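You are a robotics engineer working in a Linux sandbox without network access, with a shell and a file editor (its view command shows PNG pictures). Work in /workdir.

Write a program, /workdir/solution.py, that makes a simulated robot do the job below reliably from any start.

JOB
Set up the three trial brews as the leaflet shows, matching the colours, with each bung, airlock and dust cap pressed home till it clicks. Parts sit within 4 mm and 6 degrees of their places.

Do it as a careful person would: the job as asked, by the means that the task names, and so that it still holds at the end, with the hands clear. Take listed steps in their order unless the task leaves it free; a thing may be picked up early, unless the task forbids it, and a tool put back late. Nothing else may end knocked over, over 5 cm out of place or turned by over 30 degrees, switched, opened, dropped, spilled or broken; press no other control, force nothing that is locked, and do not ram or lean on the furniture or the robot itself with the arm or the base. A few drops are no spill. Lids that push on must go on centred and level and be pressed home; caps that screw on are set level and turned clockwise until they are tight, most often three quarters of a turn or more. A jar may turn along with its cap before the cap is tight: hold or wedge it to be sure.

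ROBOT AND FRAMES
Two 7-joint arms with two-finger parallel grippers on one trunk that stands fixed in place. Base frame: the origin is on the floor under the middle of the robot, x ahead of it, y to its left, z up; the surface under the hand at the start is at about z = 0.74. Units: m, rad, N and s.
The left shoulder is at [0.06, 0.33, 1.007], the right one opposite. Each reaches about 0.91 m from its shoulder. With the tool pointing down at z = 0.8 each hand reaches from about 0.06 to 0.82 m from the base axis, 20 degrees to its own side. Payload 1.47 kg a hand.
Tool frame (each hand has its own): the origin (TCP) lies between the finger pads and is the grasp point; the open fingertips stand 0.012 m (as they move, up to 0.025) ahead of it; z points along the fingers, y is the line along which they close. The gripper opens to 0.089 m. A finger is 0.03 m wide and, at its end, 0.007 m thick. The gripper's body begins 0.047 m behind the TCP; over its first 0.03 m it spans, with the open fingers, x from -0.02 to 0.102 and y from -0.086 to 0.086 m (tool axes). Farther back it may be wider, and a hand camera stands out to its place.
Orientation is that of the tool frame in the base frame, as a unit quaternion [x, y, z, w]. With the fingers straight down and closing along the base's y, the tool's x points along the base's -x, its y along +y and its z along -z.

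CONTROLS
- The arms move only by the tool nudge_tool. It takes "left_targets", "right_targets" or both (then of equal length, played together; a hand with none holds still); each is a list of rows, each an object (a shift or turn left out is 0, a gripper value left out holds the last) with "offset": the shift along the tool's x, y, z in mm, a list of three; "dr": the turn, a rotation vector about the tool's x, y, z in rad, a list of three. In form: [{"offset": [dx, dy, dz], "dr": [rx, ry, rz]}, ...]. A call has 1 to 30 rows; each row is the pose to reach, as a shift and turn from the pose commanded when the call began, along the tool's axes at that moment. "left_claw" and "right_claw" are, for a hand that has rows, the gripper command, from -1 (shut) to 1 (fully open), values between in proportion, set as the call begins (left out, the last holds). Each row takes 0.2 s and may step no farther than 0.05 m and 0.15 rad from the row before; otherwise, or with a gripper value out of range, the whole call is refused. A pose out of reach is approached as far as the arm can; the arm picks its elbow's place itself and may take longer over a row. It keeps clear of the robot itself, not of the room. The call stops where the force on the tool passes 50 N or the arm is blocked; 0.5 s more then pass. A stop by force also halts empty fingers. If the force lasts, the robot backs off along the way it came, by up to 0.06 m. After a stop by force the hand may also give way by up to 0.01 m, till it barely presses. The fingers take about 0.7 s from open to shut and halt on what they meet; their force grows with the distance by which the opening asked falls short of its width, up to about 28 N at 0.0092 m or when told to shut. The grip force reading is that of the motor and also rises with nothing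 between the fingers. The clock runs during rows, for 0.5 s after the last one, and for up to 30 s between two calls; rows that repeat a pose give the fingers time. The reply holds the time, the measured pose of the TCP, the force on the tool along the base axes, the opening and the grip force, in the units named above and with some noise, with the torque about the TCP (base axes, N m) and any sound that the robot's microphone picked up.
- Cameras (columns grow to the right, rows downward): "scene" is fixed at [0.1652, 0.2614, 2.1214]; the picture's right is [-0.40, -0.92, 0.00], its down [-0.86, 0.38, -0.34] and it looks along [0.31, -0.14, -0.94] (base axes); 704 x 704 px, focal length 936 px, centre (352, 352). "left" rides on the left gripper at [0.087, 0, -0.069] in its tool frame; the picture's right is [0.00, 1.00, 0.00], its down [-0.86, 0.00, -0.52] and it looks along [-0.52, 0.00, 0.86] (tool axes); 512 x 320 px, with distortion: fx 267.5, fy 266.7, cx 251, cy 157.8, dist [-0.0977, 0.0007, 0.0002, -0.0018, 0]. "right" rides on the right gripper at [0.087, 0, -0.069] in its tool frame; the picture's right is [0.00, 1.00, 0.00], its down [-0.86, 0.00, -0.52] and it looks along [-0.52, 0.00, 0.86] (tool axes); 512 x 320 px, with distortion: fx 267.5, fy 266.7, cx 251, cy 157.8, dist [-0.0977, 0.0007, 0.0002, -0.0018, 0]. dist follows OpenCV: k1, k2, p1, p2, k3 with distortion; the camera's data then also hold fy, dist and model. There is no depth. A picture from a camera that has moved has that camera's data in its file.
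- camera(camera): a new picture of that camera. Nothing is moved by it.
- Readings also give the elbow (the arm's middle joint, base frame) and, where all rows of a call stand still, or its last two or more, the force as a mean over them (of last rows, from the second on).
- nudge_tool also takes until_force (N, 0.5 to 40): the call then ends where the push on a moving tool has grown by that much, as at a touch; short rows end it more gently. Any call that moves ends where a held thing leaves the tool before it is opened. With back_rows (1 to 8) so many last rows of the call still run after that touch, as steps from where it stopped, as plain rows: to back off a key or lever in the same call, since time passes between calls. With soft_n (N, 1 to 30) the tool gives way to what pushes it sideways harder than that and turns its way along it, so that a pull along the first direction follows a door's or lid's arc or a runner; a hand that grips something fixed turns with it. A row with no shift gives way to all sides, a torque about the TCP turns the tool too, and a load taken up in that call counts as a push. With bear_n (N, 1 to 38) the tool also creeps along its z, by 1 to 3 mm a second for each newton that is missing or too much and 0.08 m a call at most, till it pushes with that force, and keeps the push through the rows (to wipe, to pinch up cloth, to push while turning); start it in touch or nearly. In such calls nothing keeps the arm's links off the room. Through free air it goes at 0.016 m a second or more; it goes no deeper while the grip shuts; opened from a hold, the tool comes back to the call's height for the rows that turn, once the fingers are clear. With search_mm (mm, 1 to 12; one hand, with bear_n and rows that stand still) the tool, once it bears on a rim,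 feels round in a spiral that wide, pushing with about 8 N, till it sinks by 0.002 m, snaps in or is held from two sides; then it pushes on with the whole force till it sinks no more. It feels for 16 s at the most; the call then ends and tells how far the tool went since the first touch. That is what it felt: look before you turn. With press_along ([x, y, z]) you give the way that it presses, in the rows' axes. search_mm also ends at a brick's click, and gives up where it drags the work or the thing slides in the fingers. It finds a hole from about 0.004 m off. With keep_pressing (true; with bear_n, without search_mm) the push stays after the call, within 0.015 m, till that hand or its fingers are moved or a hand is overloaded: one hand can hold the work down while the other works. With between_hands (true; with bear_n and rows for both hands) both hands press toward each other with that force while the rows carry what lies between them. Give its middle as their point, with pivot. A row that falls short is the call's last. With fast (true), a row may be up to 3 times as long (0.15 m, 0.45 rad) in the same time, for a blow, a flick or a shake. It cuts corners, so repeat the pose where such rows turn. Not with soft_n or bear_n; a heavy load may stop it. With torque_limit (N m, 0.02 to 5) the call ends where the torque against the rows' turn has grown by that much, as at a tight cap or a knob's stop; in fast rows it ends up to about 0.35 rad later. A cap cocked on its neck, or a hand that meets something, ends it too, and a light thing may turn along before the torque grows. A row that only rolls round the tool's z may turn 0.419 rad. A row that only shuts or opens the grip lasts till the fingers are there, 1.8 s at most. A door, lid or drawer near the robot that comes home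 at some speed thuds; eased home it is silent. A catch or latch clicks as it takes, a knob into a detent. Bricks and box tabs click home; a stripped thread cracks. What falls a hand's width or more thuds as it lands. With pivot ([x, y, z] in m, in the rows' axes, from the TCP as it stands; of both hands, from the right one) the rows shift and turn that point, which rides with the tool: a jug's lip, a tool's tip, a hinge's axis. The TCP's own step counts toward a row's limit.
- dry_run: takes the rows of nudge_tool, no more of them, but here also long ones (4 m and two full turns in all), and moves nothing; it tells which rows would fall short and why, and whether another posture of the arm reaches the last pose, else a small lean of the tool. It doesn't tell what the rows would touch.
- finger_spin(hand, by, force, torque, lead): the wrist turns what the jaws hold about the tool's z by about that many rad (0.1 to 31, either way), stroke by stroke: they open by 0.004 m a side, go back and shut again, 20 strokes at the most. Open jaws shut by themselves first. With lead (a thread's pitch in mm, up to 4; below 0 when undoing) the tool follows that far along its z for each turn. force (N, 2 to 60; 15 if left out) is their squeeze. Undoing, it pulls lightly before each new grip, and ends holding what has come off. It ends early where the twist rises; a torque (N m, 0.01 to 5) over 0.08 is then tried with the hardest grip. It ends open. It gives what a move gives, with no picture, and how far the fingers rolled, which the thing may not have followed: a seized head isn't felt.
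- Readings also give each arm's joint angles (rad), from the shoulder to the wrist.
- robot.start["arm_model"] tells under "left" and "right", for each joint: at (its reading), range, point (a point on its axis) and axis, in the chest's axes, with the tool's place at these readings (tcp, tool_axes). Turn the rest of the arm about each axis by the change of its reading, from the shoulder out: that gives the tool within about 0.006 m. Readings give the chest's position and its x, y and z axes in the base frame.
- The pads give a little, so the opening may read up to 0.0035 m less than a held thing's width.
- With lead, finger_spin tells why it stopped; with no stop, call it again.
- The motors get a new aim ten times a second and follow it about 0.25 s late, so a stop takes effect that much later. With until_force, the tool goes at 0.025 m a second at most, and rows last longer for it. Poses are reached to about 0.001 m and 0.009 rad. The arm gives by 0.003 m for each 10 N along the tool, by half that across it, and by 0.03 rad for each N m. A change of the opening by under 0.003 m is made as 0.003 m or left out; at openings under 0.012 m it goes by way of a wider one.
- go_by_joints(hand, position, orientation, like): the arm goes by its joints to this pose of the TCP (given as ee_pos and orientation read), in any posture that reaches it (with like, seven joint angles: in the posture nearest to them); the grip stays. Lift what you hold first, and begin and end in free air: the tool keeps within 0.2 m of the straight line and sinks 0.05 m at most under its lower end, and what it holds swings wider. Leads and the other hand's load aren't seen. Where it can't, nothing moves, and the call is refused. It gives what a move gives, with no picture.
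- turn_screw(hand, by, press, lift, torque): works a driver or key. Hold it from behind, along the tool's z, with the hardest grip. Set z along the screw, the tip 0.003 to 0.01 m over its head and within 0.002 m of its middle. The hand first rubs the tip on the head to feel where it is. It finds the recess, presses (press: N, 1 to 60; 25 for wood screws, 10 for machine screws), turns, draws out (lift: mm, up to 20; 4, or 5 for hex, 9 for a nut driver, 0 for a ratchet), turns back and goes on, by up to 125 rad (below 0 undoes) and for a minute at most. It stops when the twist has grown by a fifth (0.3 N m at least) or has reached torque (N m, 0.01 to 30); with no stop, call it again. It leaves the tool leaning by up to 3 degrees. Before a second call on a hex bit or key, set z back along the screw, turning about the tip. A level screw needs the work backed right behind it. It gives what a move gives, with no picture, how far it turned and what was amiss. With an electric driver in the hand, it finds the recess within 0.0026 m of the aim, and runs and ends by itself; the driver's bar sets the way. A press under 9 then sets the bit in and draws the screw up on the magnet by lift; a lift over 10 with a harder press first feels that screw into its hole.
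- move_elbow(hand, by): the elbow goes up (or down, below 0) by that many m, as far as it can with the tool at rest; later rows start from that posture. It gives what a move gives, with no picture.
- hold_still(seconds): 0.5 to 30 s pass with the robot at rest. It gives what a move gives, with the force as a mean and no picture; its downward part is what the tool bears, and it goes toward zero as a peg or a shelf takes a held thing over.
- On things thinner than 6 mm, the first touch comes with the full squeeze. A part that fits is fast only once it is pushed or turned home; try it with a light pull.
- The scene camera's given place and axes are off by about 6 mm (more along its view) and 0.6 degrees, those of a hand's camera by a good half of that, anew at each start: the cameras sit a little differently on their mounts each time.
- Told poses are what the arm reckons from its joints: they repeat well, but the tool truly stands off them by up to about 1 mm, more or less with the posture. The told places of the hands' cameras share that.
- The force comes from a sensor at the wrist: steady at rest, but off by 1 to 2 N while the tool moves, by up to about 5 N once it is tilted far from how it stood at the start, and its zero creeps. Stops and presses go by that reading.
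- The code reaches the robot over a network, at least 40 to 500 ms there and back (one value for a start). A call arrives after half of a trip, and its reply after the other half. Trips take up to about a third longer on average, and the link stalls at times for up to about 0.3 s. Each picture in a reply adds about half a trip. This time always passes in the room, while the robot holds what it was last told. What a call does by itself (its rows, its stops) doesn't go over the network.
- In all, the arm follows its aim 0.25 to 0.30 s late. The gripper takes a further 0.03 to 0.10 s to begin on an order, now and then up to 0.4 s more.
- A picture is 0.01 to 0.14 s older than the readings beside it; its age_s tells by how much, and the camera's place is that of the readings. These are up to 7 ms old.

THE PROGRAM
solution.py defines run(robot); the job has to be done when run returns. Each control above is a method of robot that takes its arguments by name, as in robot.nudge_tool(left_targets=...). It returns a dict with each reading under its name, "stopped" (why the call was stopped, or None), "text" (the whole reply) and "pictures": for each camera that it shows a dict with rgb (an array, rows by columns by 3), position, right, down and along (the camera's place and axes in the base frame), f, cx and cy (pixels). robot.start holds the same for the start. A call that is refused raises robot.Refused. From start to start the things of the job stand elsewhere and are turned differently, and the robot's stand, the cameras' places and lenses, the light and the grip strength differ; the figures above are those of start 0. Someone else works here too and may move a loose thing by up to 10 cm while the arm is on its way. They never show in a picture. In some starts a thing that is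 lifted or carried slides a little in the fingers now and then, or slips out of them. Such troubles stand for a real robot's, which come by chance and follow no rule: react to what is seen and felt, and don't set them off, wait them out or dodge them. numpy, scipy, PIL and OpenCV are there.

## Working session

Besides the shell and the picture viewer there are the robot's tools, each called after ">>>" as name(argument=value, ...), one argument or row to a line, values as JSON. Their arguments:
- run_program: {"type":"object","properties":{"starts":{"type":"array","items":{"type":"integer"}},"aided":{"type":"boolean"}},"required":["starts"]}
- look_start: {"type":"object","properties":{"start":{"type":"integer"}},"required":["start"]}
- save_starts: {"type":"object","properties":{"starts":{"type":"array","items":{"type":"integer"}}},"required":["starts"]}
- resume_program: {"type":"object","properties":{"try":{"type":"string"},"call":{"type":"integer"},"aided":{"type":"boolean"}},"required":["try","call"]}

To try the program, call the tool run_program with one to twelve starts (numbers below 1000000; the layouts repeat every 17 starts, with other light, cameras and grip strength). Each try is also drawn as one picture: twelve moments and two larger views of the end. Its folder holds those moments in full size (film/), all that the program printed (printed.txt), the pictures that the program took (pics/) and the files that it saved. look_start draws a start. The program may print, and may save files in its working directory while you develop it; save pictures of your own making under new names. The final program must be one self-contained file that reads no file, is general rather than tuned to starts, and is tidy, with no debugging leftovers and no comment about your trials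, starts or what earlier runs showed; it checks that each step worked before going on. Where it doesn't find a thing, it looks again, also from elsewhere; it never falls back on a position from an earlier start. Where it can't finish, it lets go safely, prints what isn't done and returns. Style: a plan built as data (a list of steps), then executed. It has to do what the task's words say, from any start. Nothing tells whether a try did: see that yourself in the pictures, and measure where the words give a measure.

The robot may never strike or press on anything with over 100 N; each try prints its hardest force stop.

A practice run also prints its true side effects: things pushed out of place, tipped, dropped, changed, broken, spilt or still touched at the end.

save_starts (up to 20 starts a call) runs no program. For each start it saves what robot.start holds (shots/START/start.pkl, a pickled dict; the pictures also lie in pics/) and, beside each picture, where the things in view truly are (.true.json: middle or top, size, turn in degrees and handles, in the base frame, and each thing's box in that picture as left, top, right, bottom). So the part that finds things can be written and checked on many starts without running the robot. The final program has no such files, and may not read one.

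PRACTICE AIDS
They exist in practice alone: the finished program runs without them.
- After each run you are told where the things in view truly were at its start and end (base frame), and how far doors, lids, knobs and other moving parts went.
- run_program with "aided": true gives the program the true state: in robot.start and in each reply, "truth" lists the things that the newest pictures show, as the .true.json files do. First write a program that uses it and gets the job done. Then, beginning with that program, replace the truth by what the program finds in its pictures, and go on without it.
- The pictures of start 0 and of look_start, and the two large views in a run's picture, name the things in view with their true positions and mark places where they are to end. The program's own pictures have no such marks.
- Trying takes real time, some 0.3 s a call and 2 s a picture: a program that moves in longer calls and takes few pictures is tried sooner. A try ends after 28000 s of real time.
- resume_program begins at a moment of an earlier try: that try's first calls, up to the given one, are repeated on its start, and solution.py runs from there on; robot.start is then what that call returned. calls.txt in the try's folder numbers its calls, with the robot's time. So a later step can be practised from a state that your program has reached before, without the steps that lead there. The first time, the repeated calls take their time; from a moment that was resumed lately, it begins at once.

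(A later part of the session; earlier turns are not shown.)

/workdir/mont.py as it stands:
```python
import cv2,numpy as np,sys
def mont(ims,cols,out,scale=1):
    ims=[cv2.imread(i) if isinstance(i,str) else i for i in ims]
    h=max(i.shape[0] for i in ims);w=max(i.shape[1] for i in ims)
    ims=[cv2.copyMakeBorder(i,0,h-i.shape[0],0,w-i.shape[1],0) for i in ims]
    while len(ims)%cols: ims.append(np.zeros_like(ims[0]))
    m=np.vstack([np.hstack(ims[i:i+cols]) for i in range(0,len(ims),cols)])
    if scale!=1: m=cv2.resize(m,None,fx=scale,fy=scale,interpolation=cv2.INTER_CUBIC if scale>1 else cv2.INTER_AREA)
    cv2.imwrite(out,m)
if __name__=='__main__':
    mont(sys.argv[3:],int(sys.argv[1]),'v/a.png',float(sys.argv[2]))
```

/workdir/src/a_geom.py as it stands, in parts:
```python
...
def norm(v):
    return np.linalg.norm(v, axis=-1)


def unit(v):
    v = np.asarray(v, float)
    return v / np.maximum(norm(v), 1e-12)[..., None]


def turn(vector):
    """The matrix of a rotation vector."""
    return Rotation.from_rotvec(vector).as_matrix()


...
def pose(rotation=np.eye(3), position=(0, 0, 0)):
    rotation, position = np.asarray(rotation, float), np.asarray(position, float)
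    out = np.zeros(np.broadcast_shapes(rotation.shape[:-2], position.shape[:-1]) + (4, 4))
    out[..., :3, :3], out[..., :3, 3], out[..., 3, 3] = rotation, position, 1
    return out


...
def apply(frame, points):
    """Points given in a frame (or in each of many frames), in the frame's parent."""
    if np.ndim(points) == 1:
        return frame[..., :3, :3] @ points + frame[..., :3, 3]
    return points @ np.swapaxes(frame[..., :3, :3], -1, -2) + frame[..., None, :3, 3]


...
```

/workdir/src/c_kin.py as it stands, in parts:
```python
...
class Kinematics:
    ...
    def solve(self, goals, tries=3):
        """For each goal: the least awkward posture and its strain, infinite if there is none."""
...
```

```bash
cd /workdir
cat > src/d_view.py <<'EOF'
# ----------------------------------------------------------------------------------------------
# Hand cameras
# ----------------------------------------------------------------------------------------------
class Camera:
    """The lens of a hand camera, and how far it truly sits from its told place."""

    def __init__(self, picture, tool):
        self.focal = np.array([picture["f"], picture.get("fy", picture["f"])])
        self.middle = np.array([picture["cx"], picture["cy"]])
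        self.dist = np.array(picture.get("dist", np.zeros(5)), float)
        self.shape = picture["rgb"].shape[:2]
        self.on_tool = np.linalg.inv(tool) @ self.told(picture)
        self.error = np.zeros(6)
        self.grid = self.sight(np.indices(self.shape)[::-1].reshape(2, -1).T).reshape(*self.shape, 3)

    @staticmethod
    def told(picture):
        axes = np.array([picture["right"], picture["down"], picture["along"]]).T
        return pose(Rotation.from_matrix(axes).as_matrix(), picture["position"])

    def correction(self):
        return pose(turn(self.error[3:]), self.error[:3])

    def sight(self, pixels):
        """The directions of pixels, in the camera's frame."""
        matrix = np.array([[self.focal[0], 0, self.middle[0]], [0, self.focal[1], self.middle[1]], [0, 0, 1]])
        flat = cv2.undistortPointsIter(np.array(pixels, float).reshape(-1, 1, 2), matrix, self.dist, None, None,
                                       (cv2.TERM_CRITERIA_COUNT, 20, 0))[:, 0]
        return unit(np.c_[flat, np.ones(len(flat))])

    def pixels(self, points):
        """The pixels of points in the camera's frame; far off the picture where they are out of view."""
        depth = np.maximum(points[..., 2], 1e-6)
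        x, y = points[..., 0] / depth, points[..., 1] / depth
        r2 = np.minimum(x * x + y * y, 2.2)
        k1, k2, p1, p2, k3 = self.dist
        radial = 1 + r2 * (k1 + r2 * (k2 + r2 * k3))
        x, y = np.clip(x, -3, 3), np.clip(y, -3, 3)
        bent = np.stack([x * radial + 2 * p1 * x * y + p2 * (r2 + 2 * x * x),
                         y * radial + p1 * (r2 + 2 * y * y) + 2 * p2 * x * y], -1)
        return bent * self.focal + self.middle


def sample(image, pixels):
    """Interpolated values of a picture; zero outside it."""
    flat = pixels.reshape(-1, 2).astype(np.float32)
    rows = np.vstack([flat, np.zeros((-len(flat) % 1024, 2), np.float32)]).reshape(-1, 1024, 2)
    if not len(flat):
        return np.zeros(pixels.shape[:-1] + image.shape[2:], np.float32)
    values = cv2.remap(image, rows, None, cv2.INTER_LINEAR).reshape(-1, *image.shape[2:])
    return values[:len(flat)].reshape(pixels.shape[:-1] + image.shape[2:])


def box_corners(low, high):
    return np.array(list(itertools.product(*zip(low, high))), float)


def fingertip(gap):
    """How far the fingertips stand ahead of the TCP at an opening."""
    return np.sqrt(0.055 ** 2 - (gap / 2 - 0.009) ** 2) - 0.0299


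def finger_boxes(gap):
    """Both fingers as boxes (low corner, high corner) in the tool frame: ends, shanks and links."""
    tip, face = fingertip(gap), gap / 2
    one = [((-0.016, face, tip - 0.016), (0.016, face + 0.007, tip)),
           ((-0.016, face, tip - 0.042), (0.016, face + 0.012, tip - 0.016)),
           ((-0.015, face, tip - 0.060), (0.015, face + 0.026, tip - 0.042)),
           ((-0.009, face + 0.015, tip - 0.085), (0.009, face + 0.043, tip - 0.056))]
    return one + [((a[0], -b[1], a[2]), (b[0], -a[1], b[2])) for a, b in one]


class View:
    """One picture of a hand camera."""

    def __init__(self, camera, picture, tool, gap):
        self.camera, self.tool, self.gap = camera, tool, gap
        self.told = Camera.told(picture)
        self.raw = picture["rgb"]
        self.settle()

    def settle(self):
        """Takes up the camera's correction, and marks what the fingers leave open to view."""
        self.frame = self.told @ self.camera.correction()
        self.eye = self.frame[:3, 3]
        hidden = np.zeros(self.camera.shape, np.uint8)
        for low, high in finger_boxes(self.gap):
            if high[2] > -0.04:
                corners = box_corners(np.maximum(low, [-1, -1, -0.05]), high)
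                outline = cv2.convexHull(self.project(apply(self.tool, corners)).round().astype(np.int32))
                cv2.fillConvexPoly(hidden, outline, 1)
        self.fingers = hidden
        self.open = 1 - cv2.dilate(hidden, np.ones((7, 7), np.uint8)).astype(np.float32)

    def project(self, points):
        return self.camera.pixels((points - self.eye) @ self.frame[:3, :3])

    def rays(self, pixels):
        return self.camera.sight(pixels) @ self.frame[:3, :3].T


def matched_rays(views):
    """Features seen in two views, as (first view, second view, directions in each)."""
    sift, matcher, found = cv2.SIFT_create(900, contrastThreshold=0.012), cv2.BFMatcher(), []
    for view in views:
        grey = cv2.cvtColor(view.raw, cv2.COLOR_RGB2GRAY)
        grey = cv2.convertScaleAbs(cv2.GaussianBlur(grey, (0, 0), 0.5), alpha=120 / max(np.median(grey), 20))
        clear = cv2.erode(view.open.astype(np.uint8), np.ones((21, 21), np.uint8))
        keys, described = sift.detectAndCompute(grey, clear)
        pixels = np.array([key.pt for key in keys]).reshape(-1, 2) - 0.25
        found.append((pixels, described))
    pairs = []
    for i, j in itertools.combinations(range(len(views)), 2):
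        if min(len(found[i][0]), len(found[j][0])) < 2 or norm(views[i].eye - views[j].eye) < 0.03:
            continue
        good = [(a.queryIdx, a.trainIdx) for a, b in matcher.knnMatch(found[i][1], found[j][1], k=2)
                if a.distance < 0.78 * b.distance]
        if not good:
            continue
        one, two = (views[k].camera.sight(found[k][0][index]) for k, index in zip((i, j), np.array(good).T))
        points, miss = meeting(views[i].frame, one, views[j].frame, two)
        near = (np.abs(miss) < 0.04) & (points[:, 2] > 0.6) & (points[:, 2] < 1.05) & (norm(points[:, :2]) < 1.3)
        if near.sum() >= 4:
            pairs.append((i, j, one[near], two[near]))
    return pairs


def meeting(frame_one, one, frame_two, two):
    """Where pairs of rays meet, and by what angle they miss each other."""
    one, two = one @ frame_one[:3, :3].T, two @ frame_two[:3, :3].T
    base = frame_two[:3, 3] - frame_one[:3, 3]
    across = np.cross(one, two)
    reach = np.sum(np.cross(base, two) * across, 1) / np.maximum(np.sum(across * across, 1), 1e-9)
    miss = across @ base / np.sqrt(norm(np.cross(base, one)) ** 2 + norm(np.cross(base, two)) ** 2)
    return frame_one[:3, 3] + one * reach[:, None], miss


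EOF
cat > data.py <<'EOF'
import pickle,glob,sys,time
from mont import mont
for f in sorted(glob.glob('src/*.py')): exec(compile(open(f).read(),f,'exec'))
np.set_printoptions(suppress=True,linewidth=200,precision=4)
def load(d):
    log=pickle.load(open(d+'/log.pkl','rb'));cams={};views=[];truth={}
    for e in log:
        h=e['hand'];r=e['read'];T=pose(Rotation.from_quat(r[h+'_orientation']).as_matrix(),r[h+'_ee_pos'])
        if h not in cams: cams[h]=Camera(e['pic'],T)
        v=View(cams[h],e['pic'],T,r[h+'_finger_gap']);v.hand=h;views.append(v)
        for t in (e.get('truth') or []): truth[(t['name'],tuple(t['centre']))]=t
    return cams,views,list(truth.values())
RUNS=[f'runs/006_start{s}' for s in (0,1,2,3,4,6,8,11,12,14)]
EOF
cat > t.py <<'EOF'
exec(open('data.py').read())
res={}
for d in RUNS:
    cams,views,truth=load(d)
    t=time.time();pairs=matched_rays(views);t1=time.time()
    cl=list(cams.values());n=len(views)
    def resid(x,sv=1):
        fr=[v.told@pose(turn(x[6*cl.index(v.camera)+3:][:3]),x[6*cl.index(v.camera):][:3])@pose(turn(x[12+6*k+3:][:3]),x[12+6*k:][:3]) for k,v in enumerate(views)]
        return np.concatenate([meeting(fr[i],a,fr[j],b)[1]*267/.3 for i,j,a,b in pairs])
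    sig=np.r_[[.003]*3+[.006]*3,[.003]*3+[.006]*3,([.0003]*3+[.0007]*3)*n]
    x=np.zeros(12+6*n)
    for sc in (20,8,4,2,1.5,1.5):
        r=resid(x);J=np.stack([(resid(x+np.eye(len(x))[k]*1e-6)-r)/1e-6 for k in range(len(x))],1)
        w=1/(1+(r/sc)**2)**2*min(1,1.5/sc)
        H=J.T@(w[:,None]*J)+np.diag(1/sig**2)
        x=x-np.linalg.solve(H,J.T@(w*r)+x/sig**2)
    r=resid(x);sd=np.sqrt(np.diag(np.linalg.inv(H)))
    print(d,len(r),(abs(r)<2).sum(),'med px %.2f'%(np.median(abs(r))*.3),'t %.1f %.1f'%(t1-t,time.time()-t1));print('  ',(x[:12]*1000).round(1),(sd[:12]*1000).round(1), (x[12:].reshape(-1,6).std(0)*1000).round(2))
    res[d]=x[:12]
    if d==RUNS[0]: print([(i,j,len(a)) for i,j,a,b in pairs])
pickle.dump(res,open('cal.pkl','wb'))
EOF
python3 t.py
```

```text
runs/006_start0 1675 1198 med px 0.24 t 0.6 2.5
   [-0.5  0.5 -5.3  3.2 -2.7 -5.3  4.   1.1 11.3  0.4 -6.6 -0.2] [0.3 0.3 0.5 0.7 0.6 0.6 0.3 0.3 0.5 0.7 0.6 0.7] [0.1  0.13 0.12 0.4  0.35 0.44]
[(0, 1, 42), (0, 2, 24), (0, 3, 13), (0, 4, 5), (0, 6, 16), (0, 7, 74), (0, 8, 34), (0, 9, 32), (0, 10, 12), (0, 11, 17), (1, 2, 101), (1, 3, 43), (1, 4, 44), (1, 5, 7), (1, 6, 28), (1, 7, 33), (1, 8, 8), (1, 9, 22), (1, 11, 11), (2, 3, 67), (2, 4, 98), (2, 5, 17), (2, 6, 47), (2, 7, 66), (2, 8, 11), (2, 9, 38), (2, 11, 11), (3, 4, 66), (3, 5, 26), (3, 6, 33), (3, 7, 4), (3, 8, 11), (4, 5, 66), (4, 6, 48), (4, 7, 19), (4, 9, 13), (4, 11, 4), (5, 6, 28), (6, 7, 15), (6, 8, 5), (6, 9, 21), (6, 11, 12), (7, 8, 54), (7, 9, 83), (7, 10, 20), (7, 11, 27), (8, 9, 36), (8, 10, 26), (8, 11, 33), (9, 10, 26), (9, 11, 31), (10, 11, 47)]
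runs/006_start1 1332 929 med px 0.26 t 0.6 2.0
   [-1.1  0.7 -1.3  2.   3.4 -0.2  2.5 -1.7  2.9 -0.9  1.8  1. ] [0.3 0.4 0.5 0.8 0.6 0.7 0.4 0.5 0.6 1.2 0.9 0.8] [0.05 0.12 0.12 0.29 0.19 0.14]
runs/006_start2 1749 1324 med px 0.22 t 0.6 2.4
   [  1.6   0.4 -13.6   0.2  -0.9  -9.6  -1.2   3.7  -3.7   2.4   9.6  -3.6] [0.3 0.4 0.5 0.8 0.6 0.7 0.3 0.3 0.5 0.6 0.5 0.6] [0.23 0.2  0.12 0.44 0.49 0.52]
runs/006_start3 870 598 med px 0.32 t 0.5 2.0
   [ 0.8  0.7  3.7  0.6  1.4  4.6  1.4  2.  -1.6  0.9 -2.8 -1.1] [0.4 0.4 0.6 0.8 0.7 0.7 0.5 0.5 0.6 1.1 0.9 0.7] [0.1  0.14 0.1  0.41 0.33 0.14]
runs/006_start4 1770 1299 med px 0.22 t 0.6 2.5
   [ 0.5 -1.9  0.5  0.7 -0.9  7.1 -3.3  5.6 -3.2  3.7 -6.   1.2] [0.3 0.3 0.5 0.7 0.6 0.6 0.3 0.3 0.5 0.5 0.5 0.7] [0.15 0.14 0.13 0.37 0.3  0.44]
runs/006_start6 1415 1046 med px 0.22 t 0.6 2.2
   [-6.3  0.2  0.4 -2.4  3.7  2.   2.   3.   2.4  1.4  2.4  2.7] [0.3 0.4 0.5 0.9 0.7 0.7 0.4 0.4 0.5 0.8 0.8 0.8] [0.08 0.08 0.14 0.16 0.18 0.27]
runs/006_start8 2122 1618 med px 0.22 t 0.5 2.5
   [  1.3   1.9   1.3  -1.2   6.2  -1.4  -0.6  -0.8   2.8   2.7  -1.8 -10.2] [0.3 0.3 0.5 0.7 0.5 0.6 0.3 0.3 0.5 0.6 0.6 0.7] [0.87 0.48 0.38 1.27 2.28 1.1 ]
runs/006_start11 1298 1034 med px 0.17 t 0.5 1.9
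   [ 0.5  1.7 -1.6  5.   6.7 -2.9  1.7 -1.4 -3.8 -4.7  3.  -2.3] [0.4 0.4 0.5 0.9 0.8 0.7 0.3 0.3 0.6 0.6 0.7 0.6] [0.15 0.08 0.1  0.18 0.34 0.24]
runs/006_start12 2163 1748 med px 0.18 t 0.6 2.4
   [ 2.6  1.7  3.  -2.   6.6 -4.5 -2.7 -1.8 -0.4 -0.8  6.8 -4.9] [0.3 0.4 0.5 0.8 0.6 0.6 0.2 0.2 0.5 0.5 0.5 0.7] [0.31 0.26 0.31 0.47 1.03 0.78]
runs/006_start14 1761 1293 med px 0.24 t 0.6 2.5
   [-1.8 -0.4  0.1  1.8 -0.9 -3.7  0.3  2.1  4.5  2.4  6.6 -2.6] [0.2 0.3 0.5 0.6 0.5 0.6 0.3 0.3 0.5 0.6 0.6 0.6] [0.16 0.13 0.15 0.38 0.45 0.39]
```

```bash
cd /workdir; cat >> data.py <<'EOF'
def calib(d,cams,views):
    x=pickle.load(open('cal.pkl','rb'))[d]
    for k,c in enumerate(cams.values()): c.error=x[6*k:6*k+6].copy()
    for v in views: v.settle()
EOF
cat > t.py <<'EOF'
exec(open('data.py').read())
out=[]
for d in RUNS[:3]:
    cams,views,truth=load(d);calib(d,cams,views)
    for h in cams:
        vs=[v for v in views if v.hand==h];v=vs[1]
        im=np.mean([w.raw[...,::-1] for w in vs],0);im=(255*(im/255.)**.5).astype('u1')
        x0,y0,S=(20,190,3) if h=='left' else (330,190,3)
        im=cv2.resize(im[y0:320,x0:x0+165],None,fx=S,fy=S,interpolation=cv2.INTER_CUBIC)
        for lo,hi in finger_boxes(v.gap):
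            if hi[2]<-.04: continue
            c=box_corners(np.maximum(lo,[-1,-1,-.05]),hi)
            for i,j in itertools.combinations(range(8),2):
                if (c[i]!=c[j]).sum()==1:
                    p=(v.project(apply(v.tool,np.linspace(c[i],c[j],8)))-[x0,y0]+.5)*S-.5
                    cv2.polylines(im,[(p*16).astype('i4')],False,(0,255,255),1,cv2.LINE_AA,4)
        out.append(im)
    print([v.gap for v in views],[round(e['pic']['age_s'],2) for e in pickle.load(open(d+'/log.pkl','rb'))])
mont(out[::2]+out[1::2],3,'v/a.png')
EOF
python3 t.py
```

```text
[0.0888, 0.0888, 0.0888, 0.0888, 0.0888, 0.0888, 0.0888, 0.0888, 0.0888, 0.0888, 0.0888, 0.0888] [0.04, 0.02, 0.04, 0.03, 0.03, 0.04, 0.05, 0.05, 0.05, 0.04, 0.03, 0.03]
[0.0888, 0.0888, 0.0888, 0.0888, 0.0888, 0.0888, 0.0888, 0.0888, 0.0888, 0.0888, 0.0888, 0.0888] [0.04, 0.04, 0.04, 0.03, 0.03, 0.03, 0.02, 0.05, 0.04, 0.04, 0.02, 0.05]
[0.0888, 0.0888, 0.0888, 0.0888, 0.0888, 0.0888, 0.0888, 0.0888, 0.0888, 0.0888, 0.0888, 0.0888] [0.08, 0.09, 0.08, 0.08, 0.1, 0.09, 0.09, 0.08, 0.1, 0.09, 0.1, 0.1]
```

View /workdir/v/a.png

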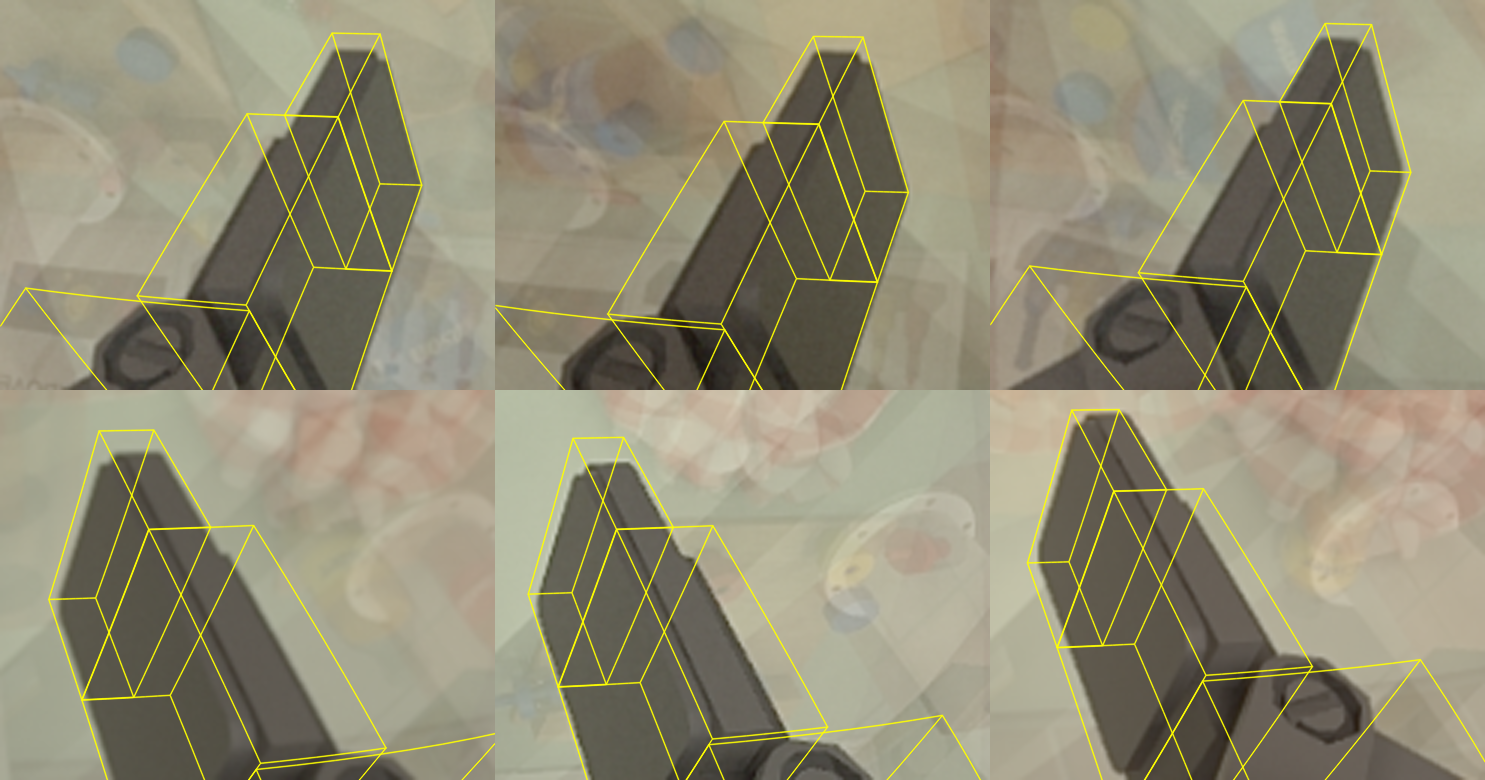

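```bash
cd /workdir; cat > t.py <<'EOF'
exec(open('data.py').read())
# (x,y-face,z-tip) start,end, outward dir
E=[((-.011,0,-.0015),(.011,0,-.0015),(0,0,1)),
   ((-.015,0,-.005),(-.015,0,-.030),(-1,0,0)),
   ((.015,.0022,0),(.015,.0048,0),(0,0,1)),
   ((.015,.007,-.004),(.015,.007,-.013),(0,1,0)),
   ((.015,.009,-.021),(.015,.009,-.038),(0,1,0))]
rows=[]
for d in RUNS:
    cams,views,truth=load(d);calib(d,cams,views)
    for h in cams:
        vs=[v for v in views if v.hand==h];v=vs[1]
        im=np.mean([w.raw for w in vs],0).mean(2).astype('f4');row=[]
        for s in (1,-1):
            for a,b,o in E:
                P=(np.linspace(a,b,8)+[0,v.gap/2,fingertip(v.gap)])*[1,s,1];o=np.array(o)*[1,s,1]
                p=v.project(apply(v.tool,P));q=v.project(apply(v.tool,P+o*.001))-p
                t=unit(np.gradient(p,axis=0));n=t[:,::-1]*[1,-1];k=(n*q).sum(1);n*=np.sign(k)[:,None]
                st=np.arange(-7,7.01,.25);pr=sample(im,p[:,None]+st[:,None]*n[:,None])
                g=ndimage.gaussian_filter1d(pr,3,order=1);i=g[:,1:-1].argmax(1)+1;r=np.arange(8)
                off=st[i]+.25*(g[r,i-1]-g[r,i+1])/(2*(g[r,i-1]-2*g[r,i]+g[r,i+1]))
                mm=off/abs(k);row+= [mm[:4].mean(),mm[4:].mean()]
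        rows.append(row)
rows=np.array(rows);print(np.median(rows,0).reshape(2,-1).round(2));print(rows.std(0).reshape(2,-1).round(2));print(np.median(rows[::2],0).round(2));print(np.median(rows[1::2],0).round(2))
EOF
python3 t.py
```

```text
[[-1.35 -1.35 -1.81   nan -2.64 -1.98  1.01  1.03 -0.04  0.03]
 [ 0.61  0.62  1.01   nan -2.14 -2.03 -0.4  -0.39 -1.39 -1.33]]
[[1.51 1.52 1.57  nan 1.21 1.22 0.83 0.83 0.77 0.76]
 [1.38 1.44 1.53  nan 1.21 1.21 0.75 0.75 0.78 0.76]]
[-1.53 -1.51 -2.03 -1.97 -2.64 -2.33  1.03  1.05 -0.02  0.04  0.41  0.3   1.36   nan -2.66 -2.53 -0.55 -0.53 -1.56 -1.5 ]
[-1.13 -1.09 -1.41   nan -2.3  -1.2   0.91  0.92 -0.3  -0.2   0.61  0.64  0.66   nan -1.32 -1.27  0.14  0.15 -1.1  -1.07]/workdir/t.py:21: RuntimeWarning: invalid value encountered in divide
  off=st[i]+.25*(g[r,i-1]-g[r,i+1])/(2*(g[r,i-1]-2*g[r,i]+g[r,i+1]))
```

```bash
cd /workdir; cat > t.py <<'EOF'
exec(open('data.py').read())
for d in RUNS[:10]:
    cams,views,truth=load(d)
    for h in cams:
        M=np.array([np.linalg.inv(v.tool)@v.told for v in views if v.hand==h])
        R=Rotation.from_matrix(M[:,:3,:3]);m=R.mean()
        print(d[-7:],h,(M[:,:3,3].mean(0)*1e3).round(2),(M[:,:3,3].std(0)*1e3).round(2),m.as_matrix()[:,2].round(4),((m.inv()*R).as_rotvec().std(0)*1e3).round(1),cams[h].focal,cams[h].middle,cams[h].dist)
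EOF
python3 t.py
```

```text
_start0 left [ 86.67   0.23 -68.2 ] [0.32 0.43 0.2 ] [-0.5173 -0.0004  0.8558] [0.8 0.6 0.9] [267.5 266.7] [251.  157.8] [-0.0977  0.0007  0.0002 -0.0018  0.    ]
_start0 right [ 86.71  -0.09 -70.22] [0.4  0.63 0.27] [-0.5169 -0.0007  0.8561] [1.1 0.8 1.5] [267.5 266.7] [251.  157.8] [-0.0977  0.0007  0.0002 -0.0018  0.    ]
_start1 left [ 86.53   0.15 -68.6 ] [0.31 0.4  0.26] [-0.5168 -0.0002  0.8561] [1.  1.2 0.7] [267.5 266.7] [251.  157.8] [-0.0977  0.0007  0.0002 -0.0018  0.    ]
_start1 right [ 86.68  -0.09 -70.09] [0.37 0.46 0.19] [-0.5173 -0.0003  0.8558] [0.7 0.7 0.6] [267.5 266.7] [251.  157.8] [-0.0977  0.0007  0.0002 -0.0018  0.    ]
_start2 left [ 84.07  -0.4  -64.81] [0.57 0.56 0.38] [-0.5175  0.0003  0.8557] [0.8 0.8 0.4] [267.5 266.7] [251.  157.8] [-0.0977  0.0007  0.0002 -0.0018  0.    ]
_start2 right [ 87.19   0.27 -69.68] [0.71 0.67 0.45] [-0.5171 -0.0003  0.8559] [0.4 0.7 0.4] [267.5 266.7] [251.  157.8] [-0.0977  0.0007  0.0002 -0.0018  0.    ]
_start3 left [ 86.47   0.28 -68.91] [0.32 0.28 0.42] [-0.5172  0.0005  0.8559] [1.8 1.1 1.1] [267.5 266.7] [251.  157.8] [-0.0977  0.0007  0.0002 -0.0018  0.    ]
_start3 right [ 86.93  -0.38 -70.06] [0.56 0.64 0.32] [-0.5174  0.001   0.8557] [1.5 1.  0.6] [267.5 266.7] [251.  157.8] [-0.0977  0.0007  0.0002 -0.0018  0.    ]
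_start4 left [ 86.56  -0.1  -68.49] [0.33 0.38 0.26] [-0.5168  0.0006  0.8561] [1.3 0.8 0.6] [267.5 266.7] [251.  157.8] [-0.0977  0.0007  0.0002 -0.0018  0.    ]
_start4 right [ 88.05   0.16 -69.47] [0.3  0.67 0.12] [-0.5168  0.0002  0.8561] [0.6 1.  0.8] [267.5 266.7] [251.  157.8] [-0.0977  0.0007  0.0002 -0.0018  0.    ]
_start6 left [ 86.47   0.1  -68.56] [0.41 0.21 0.32] [-0.517  0.     0.856] [0.5 0.4 0.4] [267.5 266.7] [251.  157.8] [-0.0977  0.0007  0.0002 -0.0018  0.    ]
_start6 right [ 86.68  -0.08 -70.02] [0.63 0.37 0.38] [-0.5175 -0.      0.8557] [0.7 1.4 0.9] [267.5 266.7] [251.  157.8] [-0.0977  0.0007  0.0002 -0.0018  0.    ]
_start8 left [ 85.94   0.1  -68.61] [0.7  0.55 0.34] [-0.5161 -0.0001  0.8565] [1.8 1.6 0.6] [267.5 266.7] [251.  157.8] [-0.0977  0.0007  0.0002 -0.0018  0.    ]
_start8 right [ 87.23  -0.3  -69.72] [0.7  0.55 0.41] [-0.5159 -0.0005  0.8566] [2.  2.4 0.7] [267.5 266.7] [251.  157.8] [-0.0977  0.0007  0.0002 -0.0018  0.    ]
start11 left [ 86.5   -0.28 -68.76] [0.44 0.53 0.26] [-0.5173 -0.0002  0.8558] [0.5 0.9 0.5] [267.5 266.7] [251.  157.8] [-0.0977  0.0007  0.0002 -0.0018  0.    ]
start11 right [ 87.05   0.36 -69.57] [0.53 0.48 0.21] [-0.5177 -0.0007  0.8556] [0.6 0.3 0.6] [267.5 266.7] [251.  157.8] [-0.0977  0.0007  0.0002 -0.0018  0.    ]
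start12 left [ 86.23  -0.23 -68.77] [0.66 0.49 0.35] [-0.5175  0.0001  0.8557] [1.2 2.2 0.7] [267.5 266.7] [251.  157.8] [-0.0977  0.0007  0.0002 -0.0018  0.    ]
start12 right [ 87.32   0.16 -69.59] [0.89 0.6  0.42] [-0.5171 -0.0007  0.8559] [0.7 0.6 0.8] [267.5 266.7] [251.  157.8] [-0.0977  0.0007  0.0002 -0.0018  0.    ]
start14 left [ 86.3    0.04 -68.88] [0.42 0.2  0.3 ] [-0.5182  0.0001  0.8553] [1.6 1.1 0.7] [267.5 266.7] [251.  157.8] [-0.0977  0.0007  0.0002 -0.0018  0.    ]
start14 right [ 86.97  -0.27 -69.8 ] [0.65 0.5  0.4 ] [-0.5176 -0.0008  0.8556] [1.5 1.6 1.1] [267.5 266.7] [251.  157.8] [-0.0977  0.0007  0.0002 -0.0018  0.    ]
```

```bash
cd /workdir; python3 - <<'EOF'
s=open('data.py').read()
s=s.replace("    return cams,views,list(truth.values())","""    for h,c in cams.items():
        M=np.array([np.linalg.inv(v.tool)@v.told for v in views if v.hand==h])
        c.on_tool=pose(Rotation.from_matrix(M[:,:3,:3]).mean().as_matrix(),M[:,:3,3].mean(0))
    for v in views: v.tool=v.told@np.linalg.inv(v.camera.on_tool)
    return cams,views,list(truth.values())""")
open('data.py','w').write(s)
EOF
cat > fing.py <<'EOF'
exec(open('data.py').read())
E=[((-.011,0,-.0015),(.011,0,-.0015),(0,0,1)),
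   ((-.015,0,-.005),(-.015,0,-.030),(-1,0,0)),
   ((.015,.0022,-.002),(.015,.0048,-.002),(0,0,1)),
   ((.015,.007,-.006),(.015,.007,-.013),(0,1,0)),
   ((.015,.009,-.021),(.015,.009,-.038),(0,1,0))]
rows=[]
for d in RUNS:
    cams,views,truth=load(d);calib(d,cams,views)
    for h in cams:
        vs=[v for v in views if v.hand==h];v=vs[1]
        im=np.mean([w.raw for w in vs],0).mean(2).astype('f4');row=[]
        for s in (1,-1):
            for a,b,o in E:
                P=(np.linspace(a,b,8)+[0,v.gap/2,fingertip(v.gap)])*[1,s,1];o=np.array(o)*[1,s,1]
                p=v.project(apply(v.tool,P));q=v.project(apply(v.tool,P+o*.001))-p
                t=unit(np.gradient(p,axis=0));n=t[:,::-1]*[1,-1];k=(n*q).sum(1);n*=np.sign(k)[:,None]
                st=np.arange(-7,7.01,.25);pr=sample(im,p[:,None]+st[:,None]*n[:,None])
                g=ndimage.gaussian_filter1d(pr,3,order=1);i=g[:,1:-1].argmax(1)+1;r=np.arange(8)
                off=st[i]+.25*(g[r,i-1]-g[r,i+1])/(2*(g[r,i-1]-2*g[r,i]+g[r,i+1])-1e-9)
                mm=off/abs(k);row+= [np.median(mm)]
        rows.append(row)
rows=np.array(rows);print(np.median(rows,0).reshape(2,-1).round(2));print(rows.std(0).reshape(2,-1).round(2));print(np.median(rows[::2],0).round(2));print(np.median(rows[1::2],0).round(2))
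EOF
python3 fing.py
cat > t.py <<'EOF'
exec(open('data.py').read())
# lens check: do shared intrinsic changes lower the residual?
for d in RUNS[:10:2]:
    cams,views,truth=load(d);calib(d,cams,views);pairs=matched_rays(views);cl=list(cams.values());n=len(views)
    def lens(a,l):
        x,y=a[:,0]/a[:,2],a[:,1]/a[:,2];r2=x*x+y*y;k=1+l[0]+l[3]*r2
        return unit(np.c_[x*k+l[1]+l[5]*(r2+2*x*x)+2*l[4]*x*y,y*k*(1+l[6])+l[2]+l[4]*(r2+2*y*y)+2*l[5]*x*y,np.ones(len(x))])
    def resid(x):
        fr=[v.told@pose(turn(x[6*cl.index(v.camera)+3:][:3]),x[6*cl.index(v.camera):][:3])@pose(turn(x[19+6*k+3:][:3]),x[19+6*k:][:3]) for k,v in enumerate(views)]
        return np.concatenate([meeting(fr[i],lens(a,x[12:19]),fr[j],lens(b,x[12:19]))[1]*267/.3 for i,j,a,b in pairs])
    sig=np.r_[[.004]*3+[.006]*3,[.004]*3+[.006]*3,[.02]*7,([.0004]*3+[.001]*3)*n]
    x=np.zeros(19+6*n);x[:6]=cl[0].error;x[6:12]=cl[1].error
    for sc in (4,2,1.5,1.5,1.5):
        r=resid(x);J=np.stack([(resid(x+np.eye(len(x))[k]*1e-6)-r)/1e-6 for k in range(len(x))],1)
        w=1/(1+(r/sc)**2)**2*min(1,1.5/sc);H=J.T@(w[:,None]*J)+np.diag(1/sig**2)
        x=x-np.linalg.solve(H,J.T@(w*r)+x/sig**2)
    print(d,(x[12:19]*1e3).round(1),(np.sqrt(np.diag(np.linalg.inv(H)))[12:19]*1e3).round(1),np.median(abs(resid(x)))*.3)
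EOF
python3 t.py
```

```text
[[-0.96 -1.83  0.27  1.   -0.09]
 [ 0.99  0.98  0.03 -0.27 -1.23]]
[[0.9  1.06 0.77 0.59 0.56]
 [0.97 0.83 0.82 0.41 0.46]]
[-0.99 -1.89  0.27  1.17  0.24  1.08  0.97  0.28 -0.16 -1.23]
[-0.78 -0.99  0.1   0.69 -0.46  0.77  1.09 -0.23 -0.34 -1.24]
runs/006_start0 [-3.1 -0.1 -1.1 -1.1 -0.7 -0.3  0.1] [2.  1.6 1.8 1.  0.4 0.5 0.6] 0.24116011479565522
runs/006_start2 [4.7 4.3 1.8 2.6 0.1 0.5 0.9] [1.9 1.5 1.3 0.9 0.3 0.5 0.5] 0.2104076731087227
runs/006_start4 [ 0.4  2.6  0.4 -0.8  0.2  0.3  0.6] [2.  1.6 1.4 0.9 0.3 0.5 0.5] 0.20950035733342742
runs/006_start8 [ 2.4  2.3 -0.3 -1.1 -0.1 -0.  -0.6] [1.9 1.6 1.4 0.9 0.3 0.5 0.5] 0.21760953107316153
runs/006_start12 [-1.1  4.   2.7 -1.2  0.5  0.7  0.9] [1.6 1.3 1.3 0.8 0.3 0.4 0.5] 0.1740425814403947
```

```bash
cd /workdir
cat > t.py <<'EOF'
exec(open('data.py').read())
out=[]
for d in RUNS[:9]:
    cams,views,truth=load(d);calib(d,cams,views)
    H=np.zeros((300,400))
    for h in cams:
        px=np.concatenate([cv2.GaussianBlur(v.raw,(0,0),.7)[v.open>0] for v in views if v.hand==h]).astype(float)
        g=(px[:,1]>px[:,0]*1.0)&(px[:,1]>px[:,2]*1.1)&(px[:,1]>60)
        tab=np.median(px[g],0);print(d,h,tab,(tab/tab[1]).round(2),np.percentile(px[g][:,1],[5,95]),[int(np.median(v.raw[...,1])) for v in views if v.hand==h])
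        c=px/tab*[.9,1,.72];c=c[c.max(1)>.2];c=c/c.sum(1,keepdims=True)
        H+=np.histogram2d(c[:,2],c[:,0],(300,400),((0,.75),(0,1)))[0]
    im=cv2.applyColorMap((np.log1p(H)*32).clip(0,255).astype('u1'),cv2.COLORMAP_INFERNO)
    im[::40,::4]=200;im[::4,::40]=200
    out.append(im)
mont(out,3,'v/a.png',1.2)
EOF
python3 t.py
```

```text
runs/006_start0 left [126. 138. 104.] [0.91 1.   0.75] [101. 179.] [121, 126, 130, 122, 104, 140]
runs/006_start0 right [122. 130.  98.] [0.94 1.   0.75] [ 98. 156.] [120, 124, 132, 114, 117, 113]
runs/006_start1 left [119. 123.  88.] [0.97 1.   0.72] [ 93. 156.] [114, 111, 120, 111, 98, 113]
runs/006_start1 right [138. 149. 111.] [0.93 1.   0.74] [110. 175.] [142, 133, 133, 132, 133, 138]
runs/006_start2 left [127. 136. 102.] [0.93 1.   0.75] [104. 178.] [125, 123, 140, 118, 82, 131]
runs/006_start2 right [142. 144. 107.] [0.99 1.   0.74] [116. 171.] [131, 146, 136, 124, 126, 131]
runs/006_start3 left [129. 135. 100.] [0.96 1.   0.74] [106. 164.] [119, 125, 125, 123, 62, 126]
runs/006_start3 right [140. 147. 108.] [0.95 1.   0.73] [108. 169.] [134, 141, 134, 127, 112, 140]
runs/006_start4 left [117. 127.  93.] [0.92 1.   0.73] [ 93. 160.] [108, 124, 121, 114, 105, 108]
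runs/006_start4 right [124. 131.  98.] [0.95 1.   0.75] [ 97. 163.] [118, 122, 120, 111, 124, 119]
runs/006_start6 left [117. 120.  85.] [0.98 1.   0.71] [ 94. 149.] [104, 119, 108, 113, 92, 112]
runs/006_start6 right [119. 125.  92.] [0.95 1.   0.74] [ 94. 145.] [108, 116, 114, 117, 109, 121]
runs/006_start8 left [121. 132. 103.] [0.92 1.   0.78] [101. 168.] [122, 123, 123, 123, 106, 119]
runs/006_start8 right [130. 141. 114.] [0.92 1.   0.81] [107. 169.] [133, 139, 129, 125, 123, 134]
runs/006_start11 left [123. 133. 101.] [0.92 1.   0.76] [107. 174.] [123, 117, 125, 113, 78, 128]
runs/006_start11 right [137. 143. 109.] [0.96 1.   0.76] [107. 171.] [144, 118, 127, 133, 123, 131]
runs/006_start12 left [132. 145. 110.] [0.91 1.   0.76] [107. 184.] [131, 135, 142, 129, 119, 138]
runs/006_start12 right [129. 138. 109.] [0.93 1.   0.79] [102. 171.] [113, 132, 131, 137, 129, 132]
```

View /workdir/v/a.png

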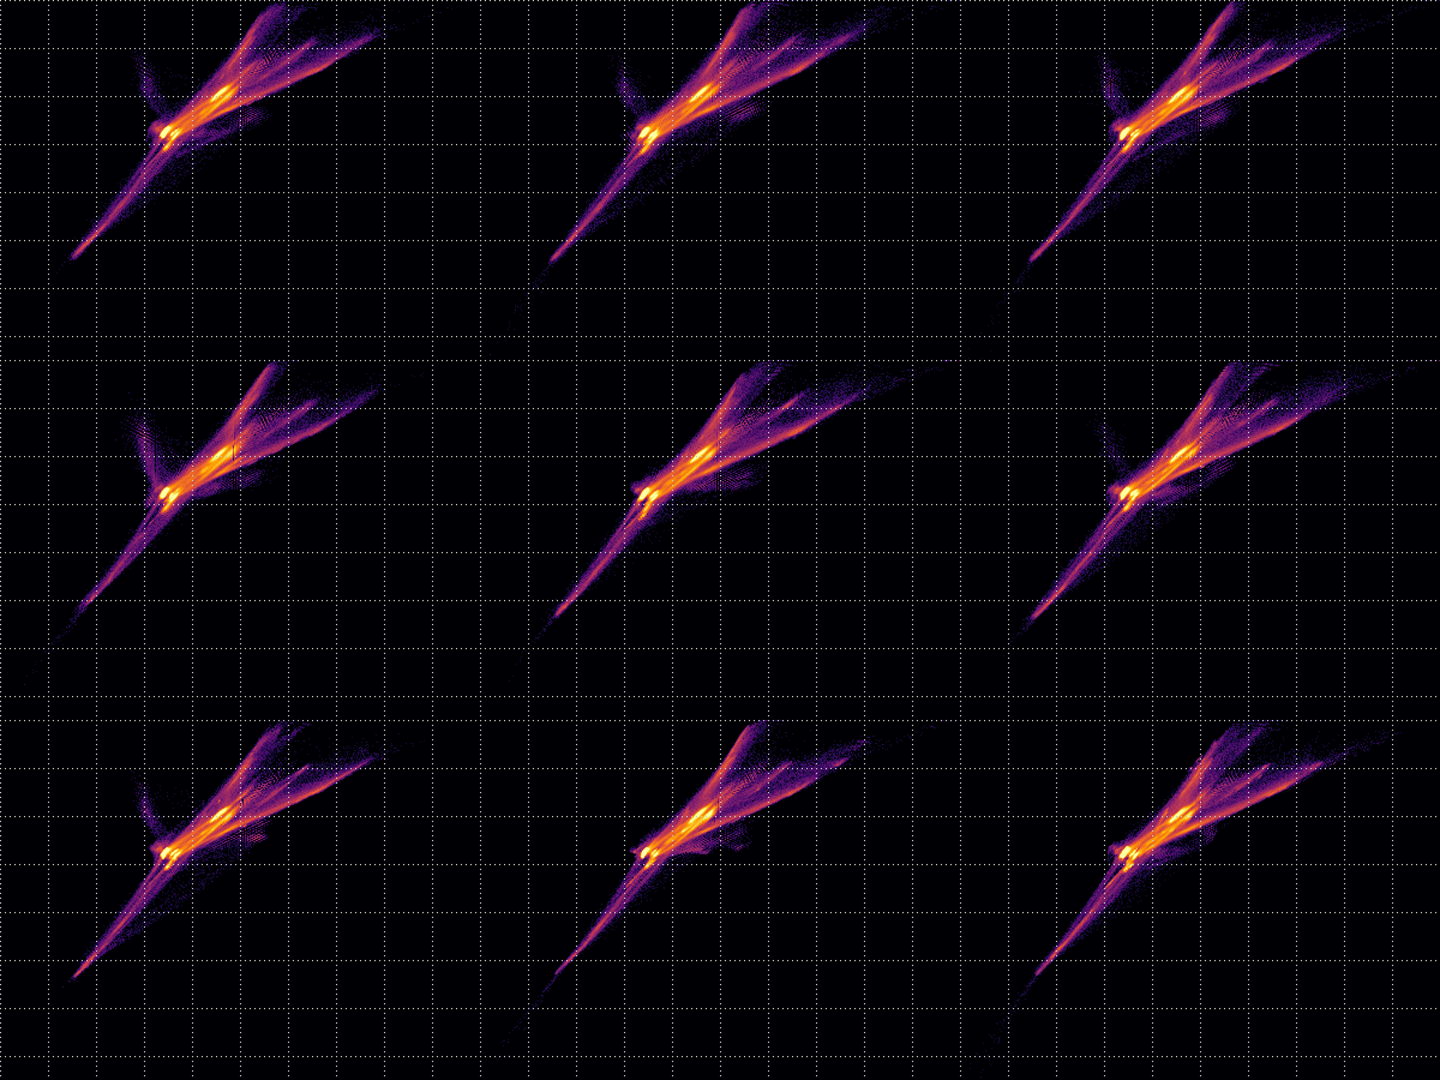

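```bash
cd /workdir; cat > t.py <<'EOF'
exec(open('data.py').read())
def ramp(x,a,b): return np.clip((x-a)/(b-a),0,1)
out=[]
for d,k in ((RUNS[3],7),(RUNS[2],9),(RUNS[5],4),(RUNS[6],8)):
    cams,views,truth=load(d);calib(d,cams,views);v=views[k]
    px=np.concatenate([w.raw[w.open>0] for w in views if w.hand==v.hand]).astype(float)
    g=(px[:,1]>px[:,0]*0.97)&(px[:,1]>px[:,2]*1.15)&(px[:,1]>60);tab=np.median(px[g],0)
    c=cv2.GaussianBlur(v.raw.astype('f4'),(0,0),.6)/tab*[.9,1,.72];s=c.sum(2);r,g,b=np.moveaxis((c+.01)/(s[...,None]+.03),2,0)
    red=ramp(r-g,.2,.38);yel=ramp(g-b,.16,.28)*ramp(r-g,-.06,.02);blue=ramp(b-r,-.06,.2)
    plum=ramp(b-g,-.06,-.01)*ramp(r-g,.04,.12)*ramp(s,1.6,1.2)
    wood=ramp(r-g,.06,.11)*(1-yel)*(1-red);glass=ramp(g-r,.04,.09)*ramp(g-b,.0,.05)
    out+=[v.raw[...,::-1],(255*np.stack([blue,yel,red],-1)).astype('u1'),(255*np.stack([plum,glass,wood*ramp(s,1,2.6)],-1)).astype('u1')]
mont(out,3,'v/a.png',1)
EOF
python3 t.py
```

```text
(no output)
```

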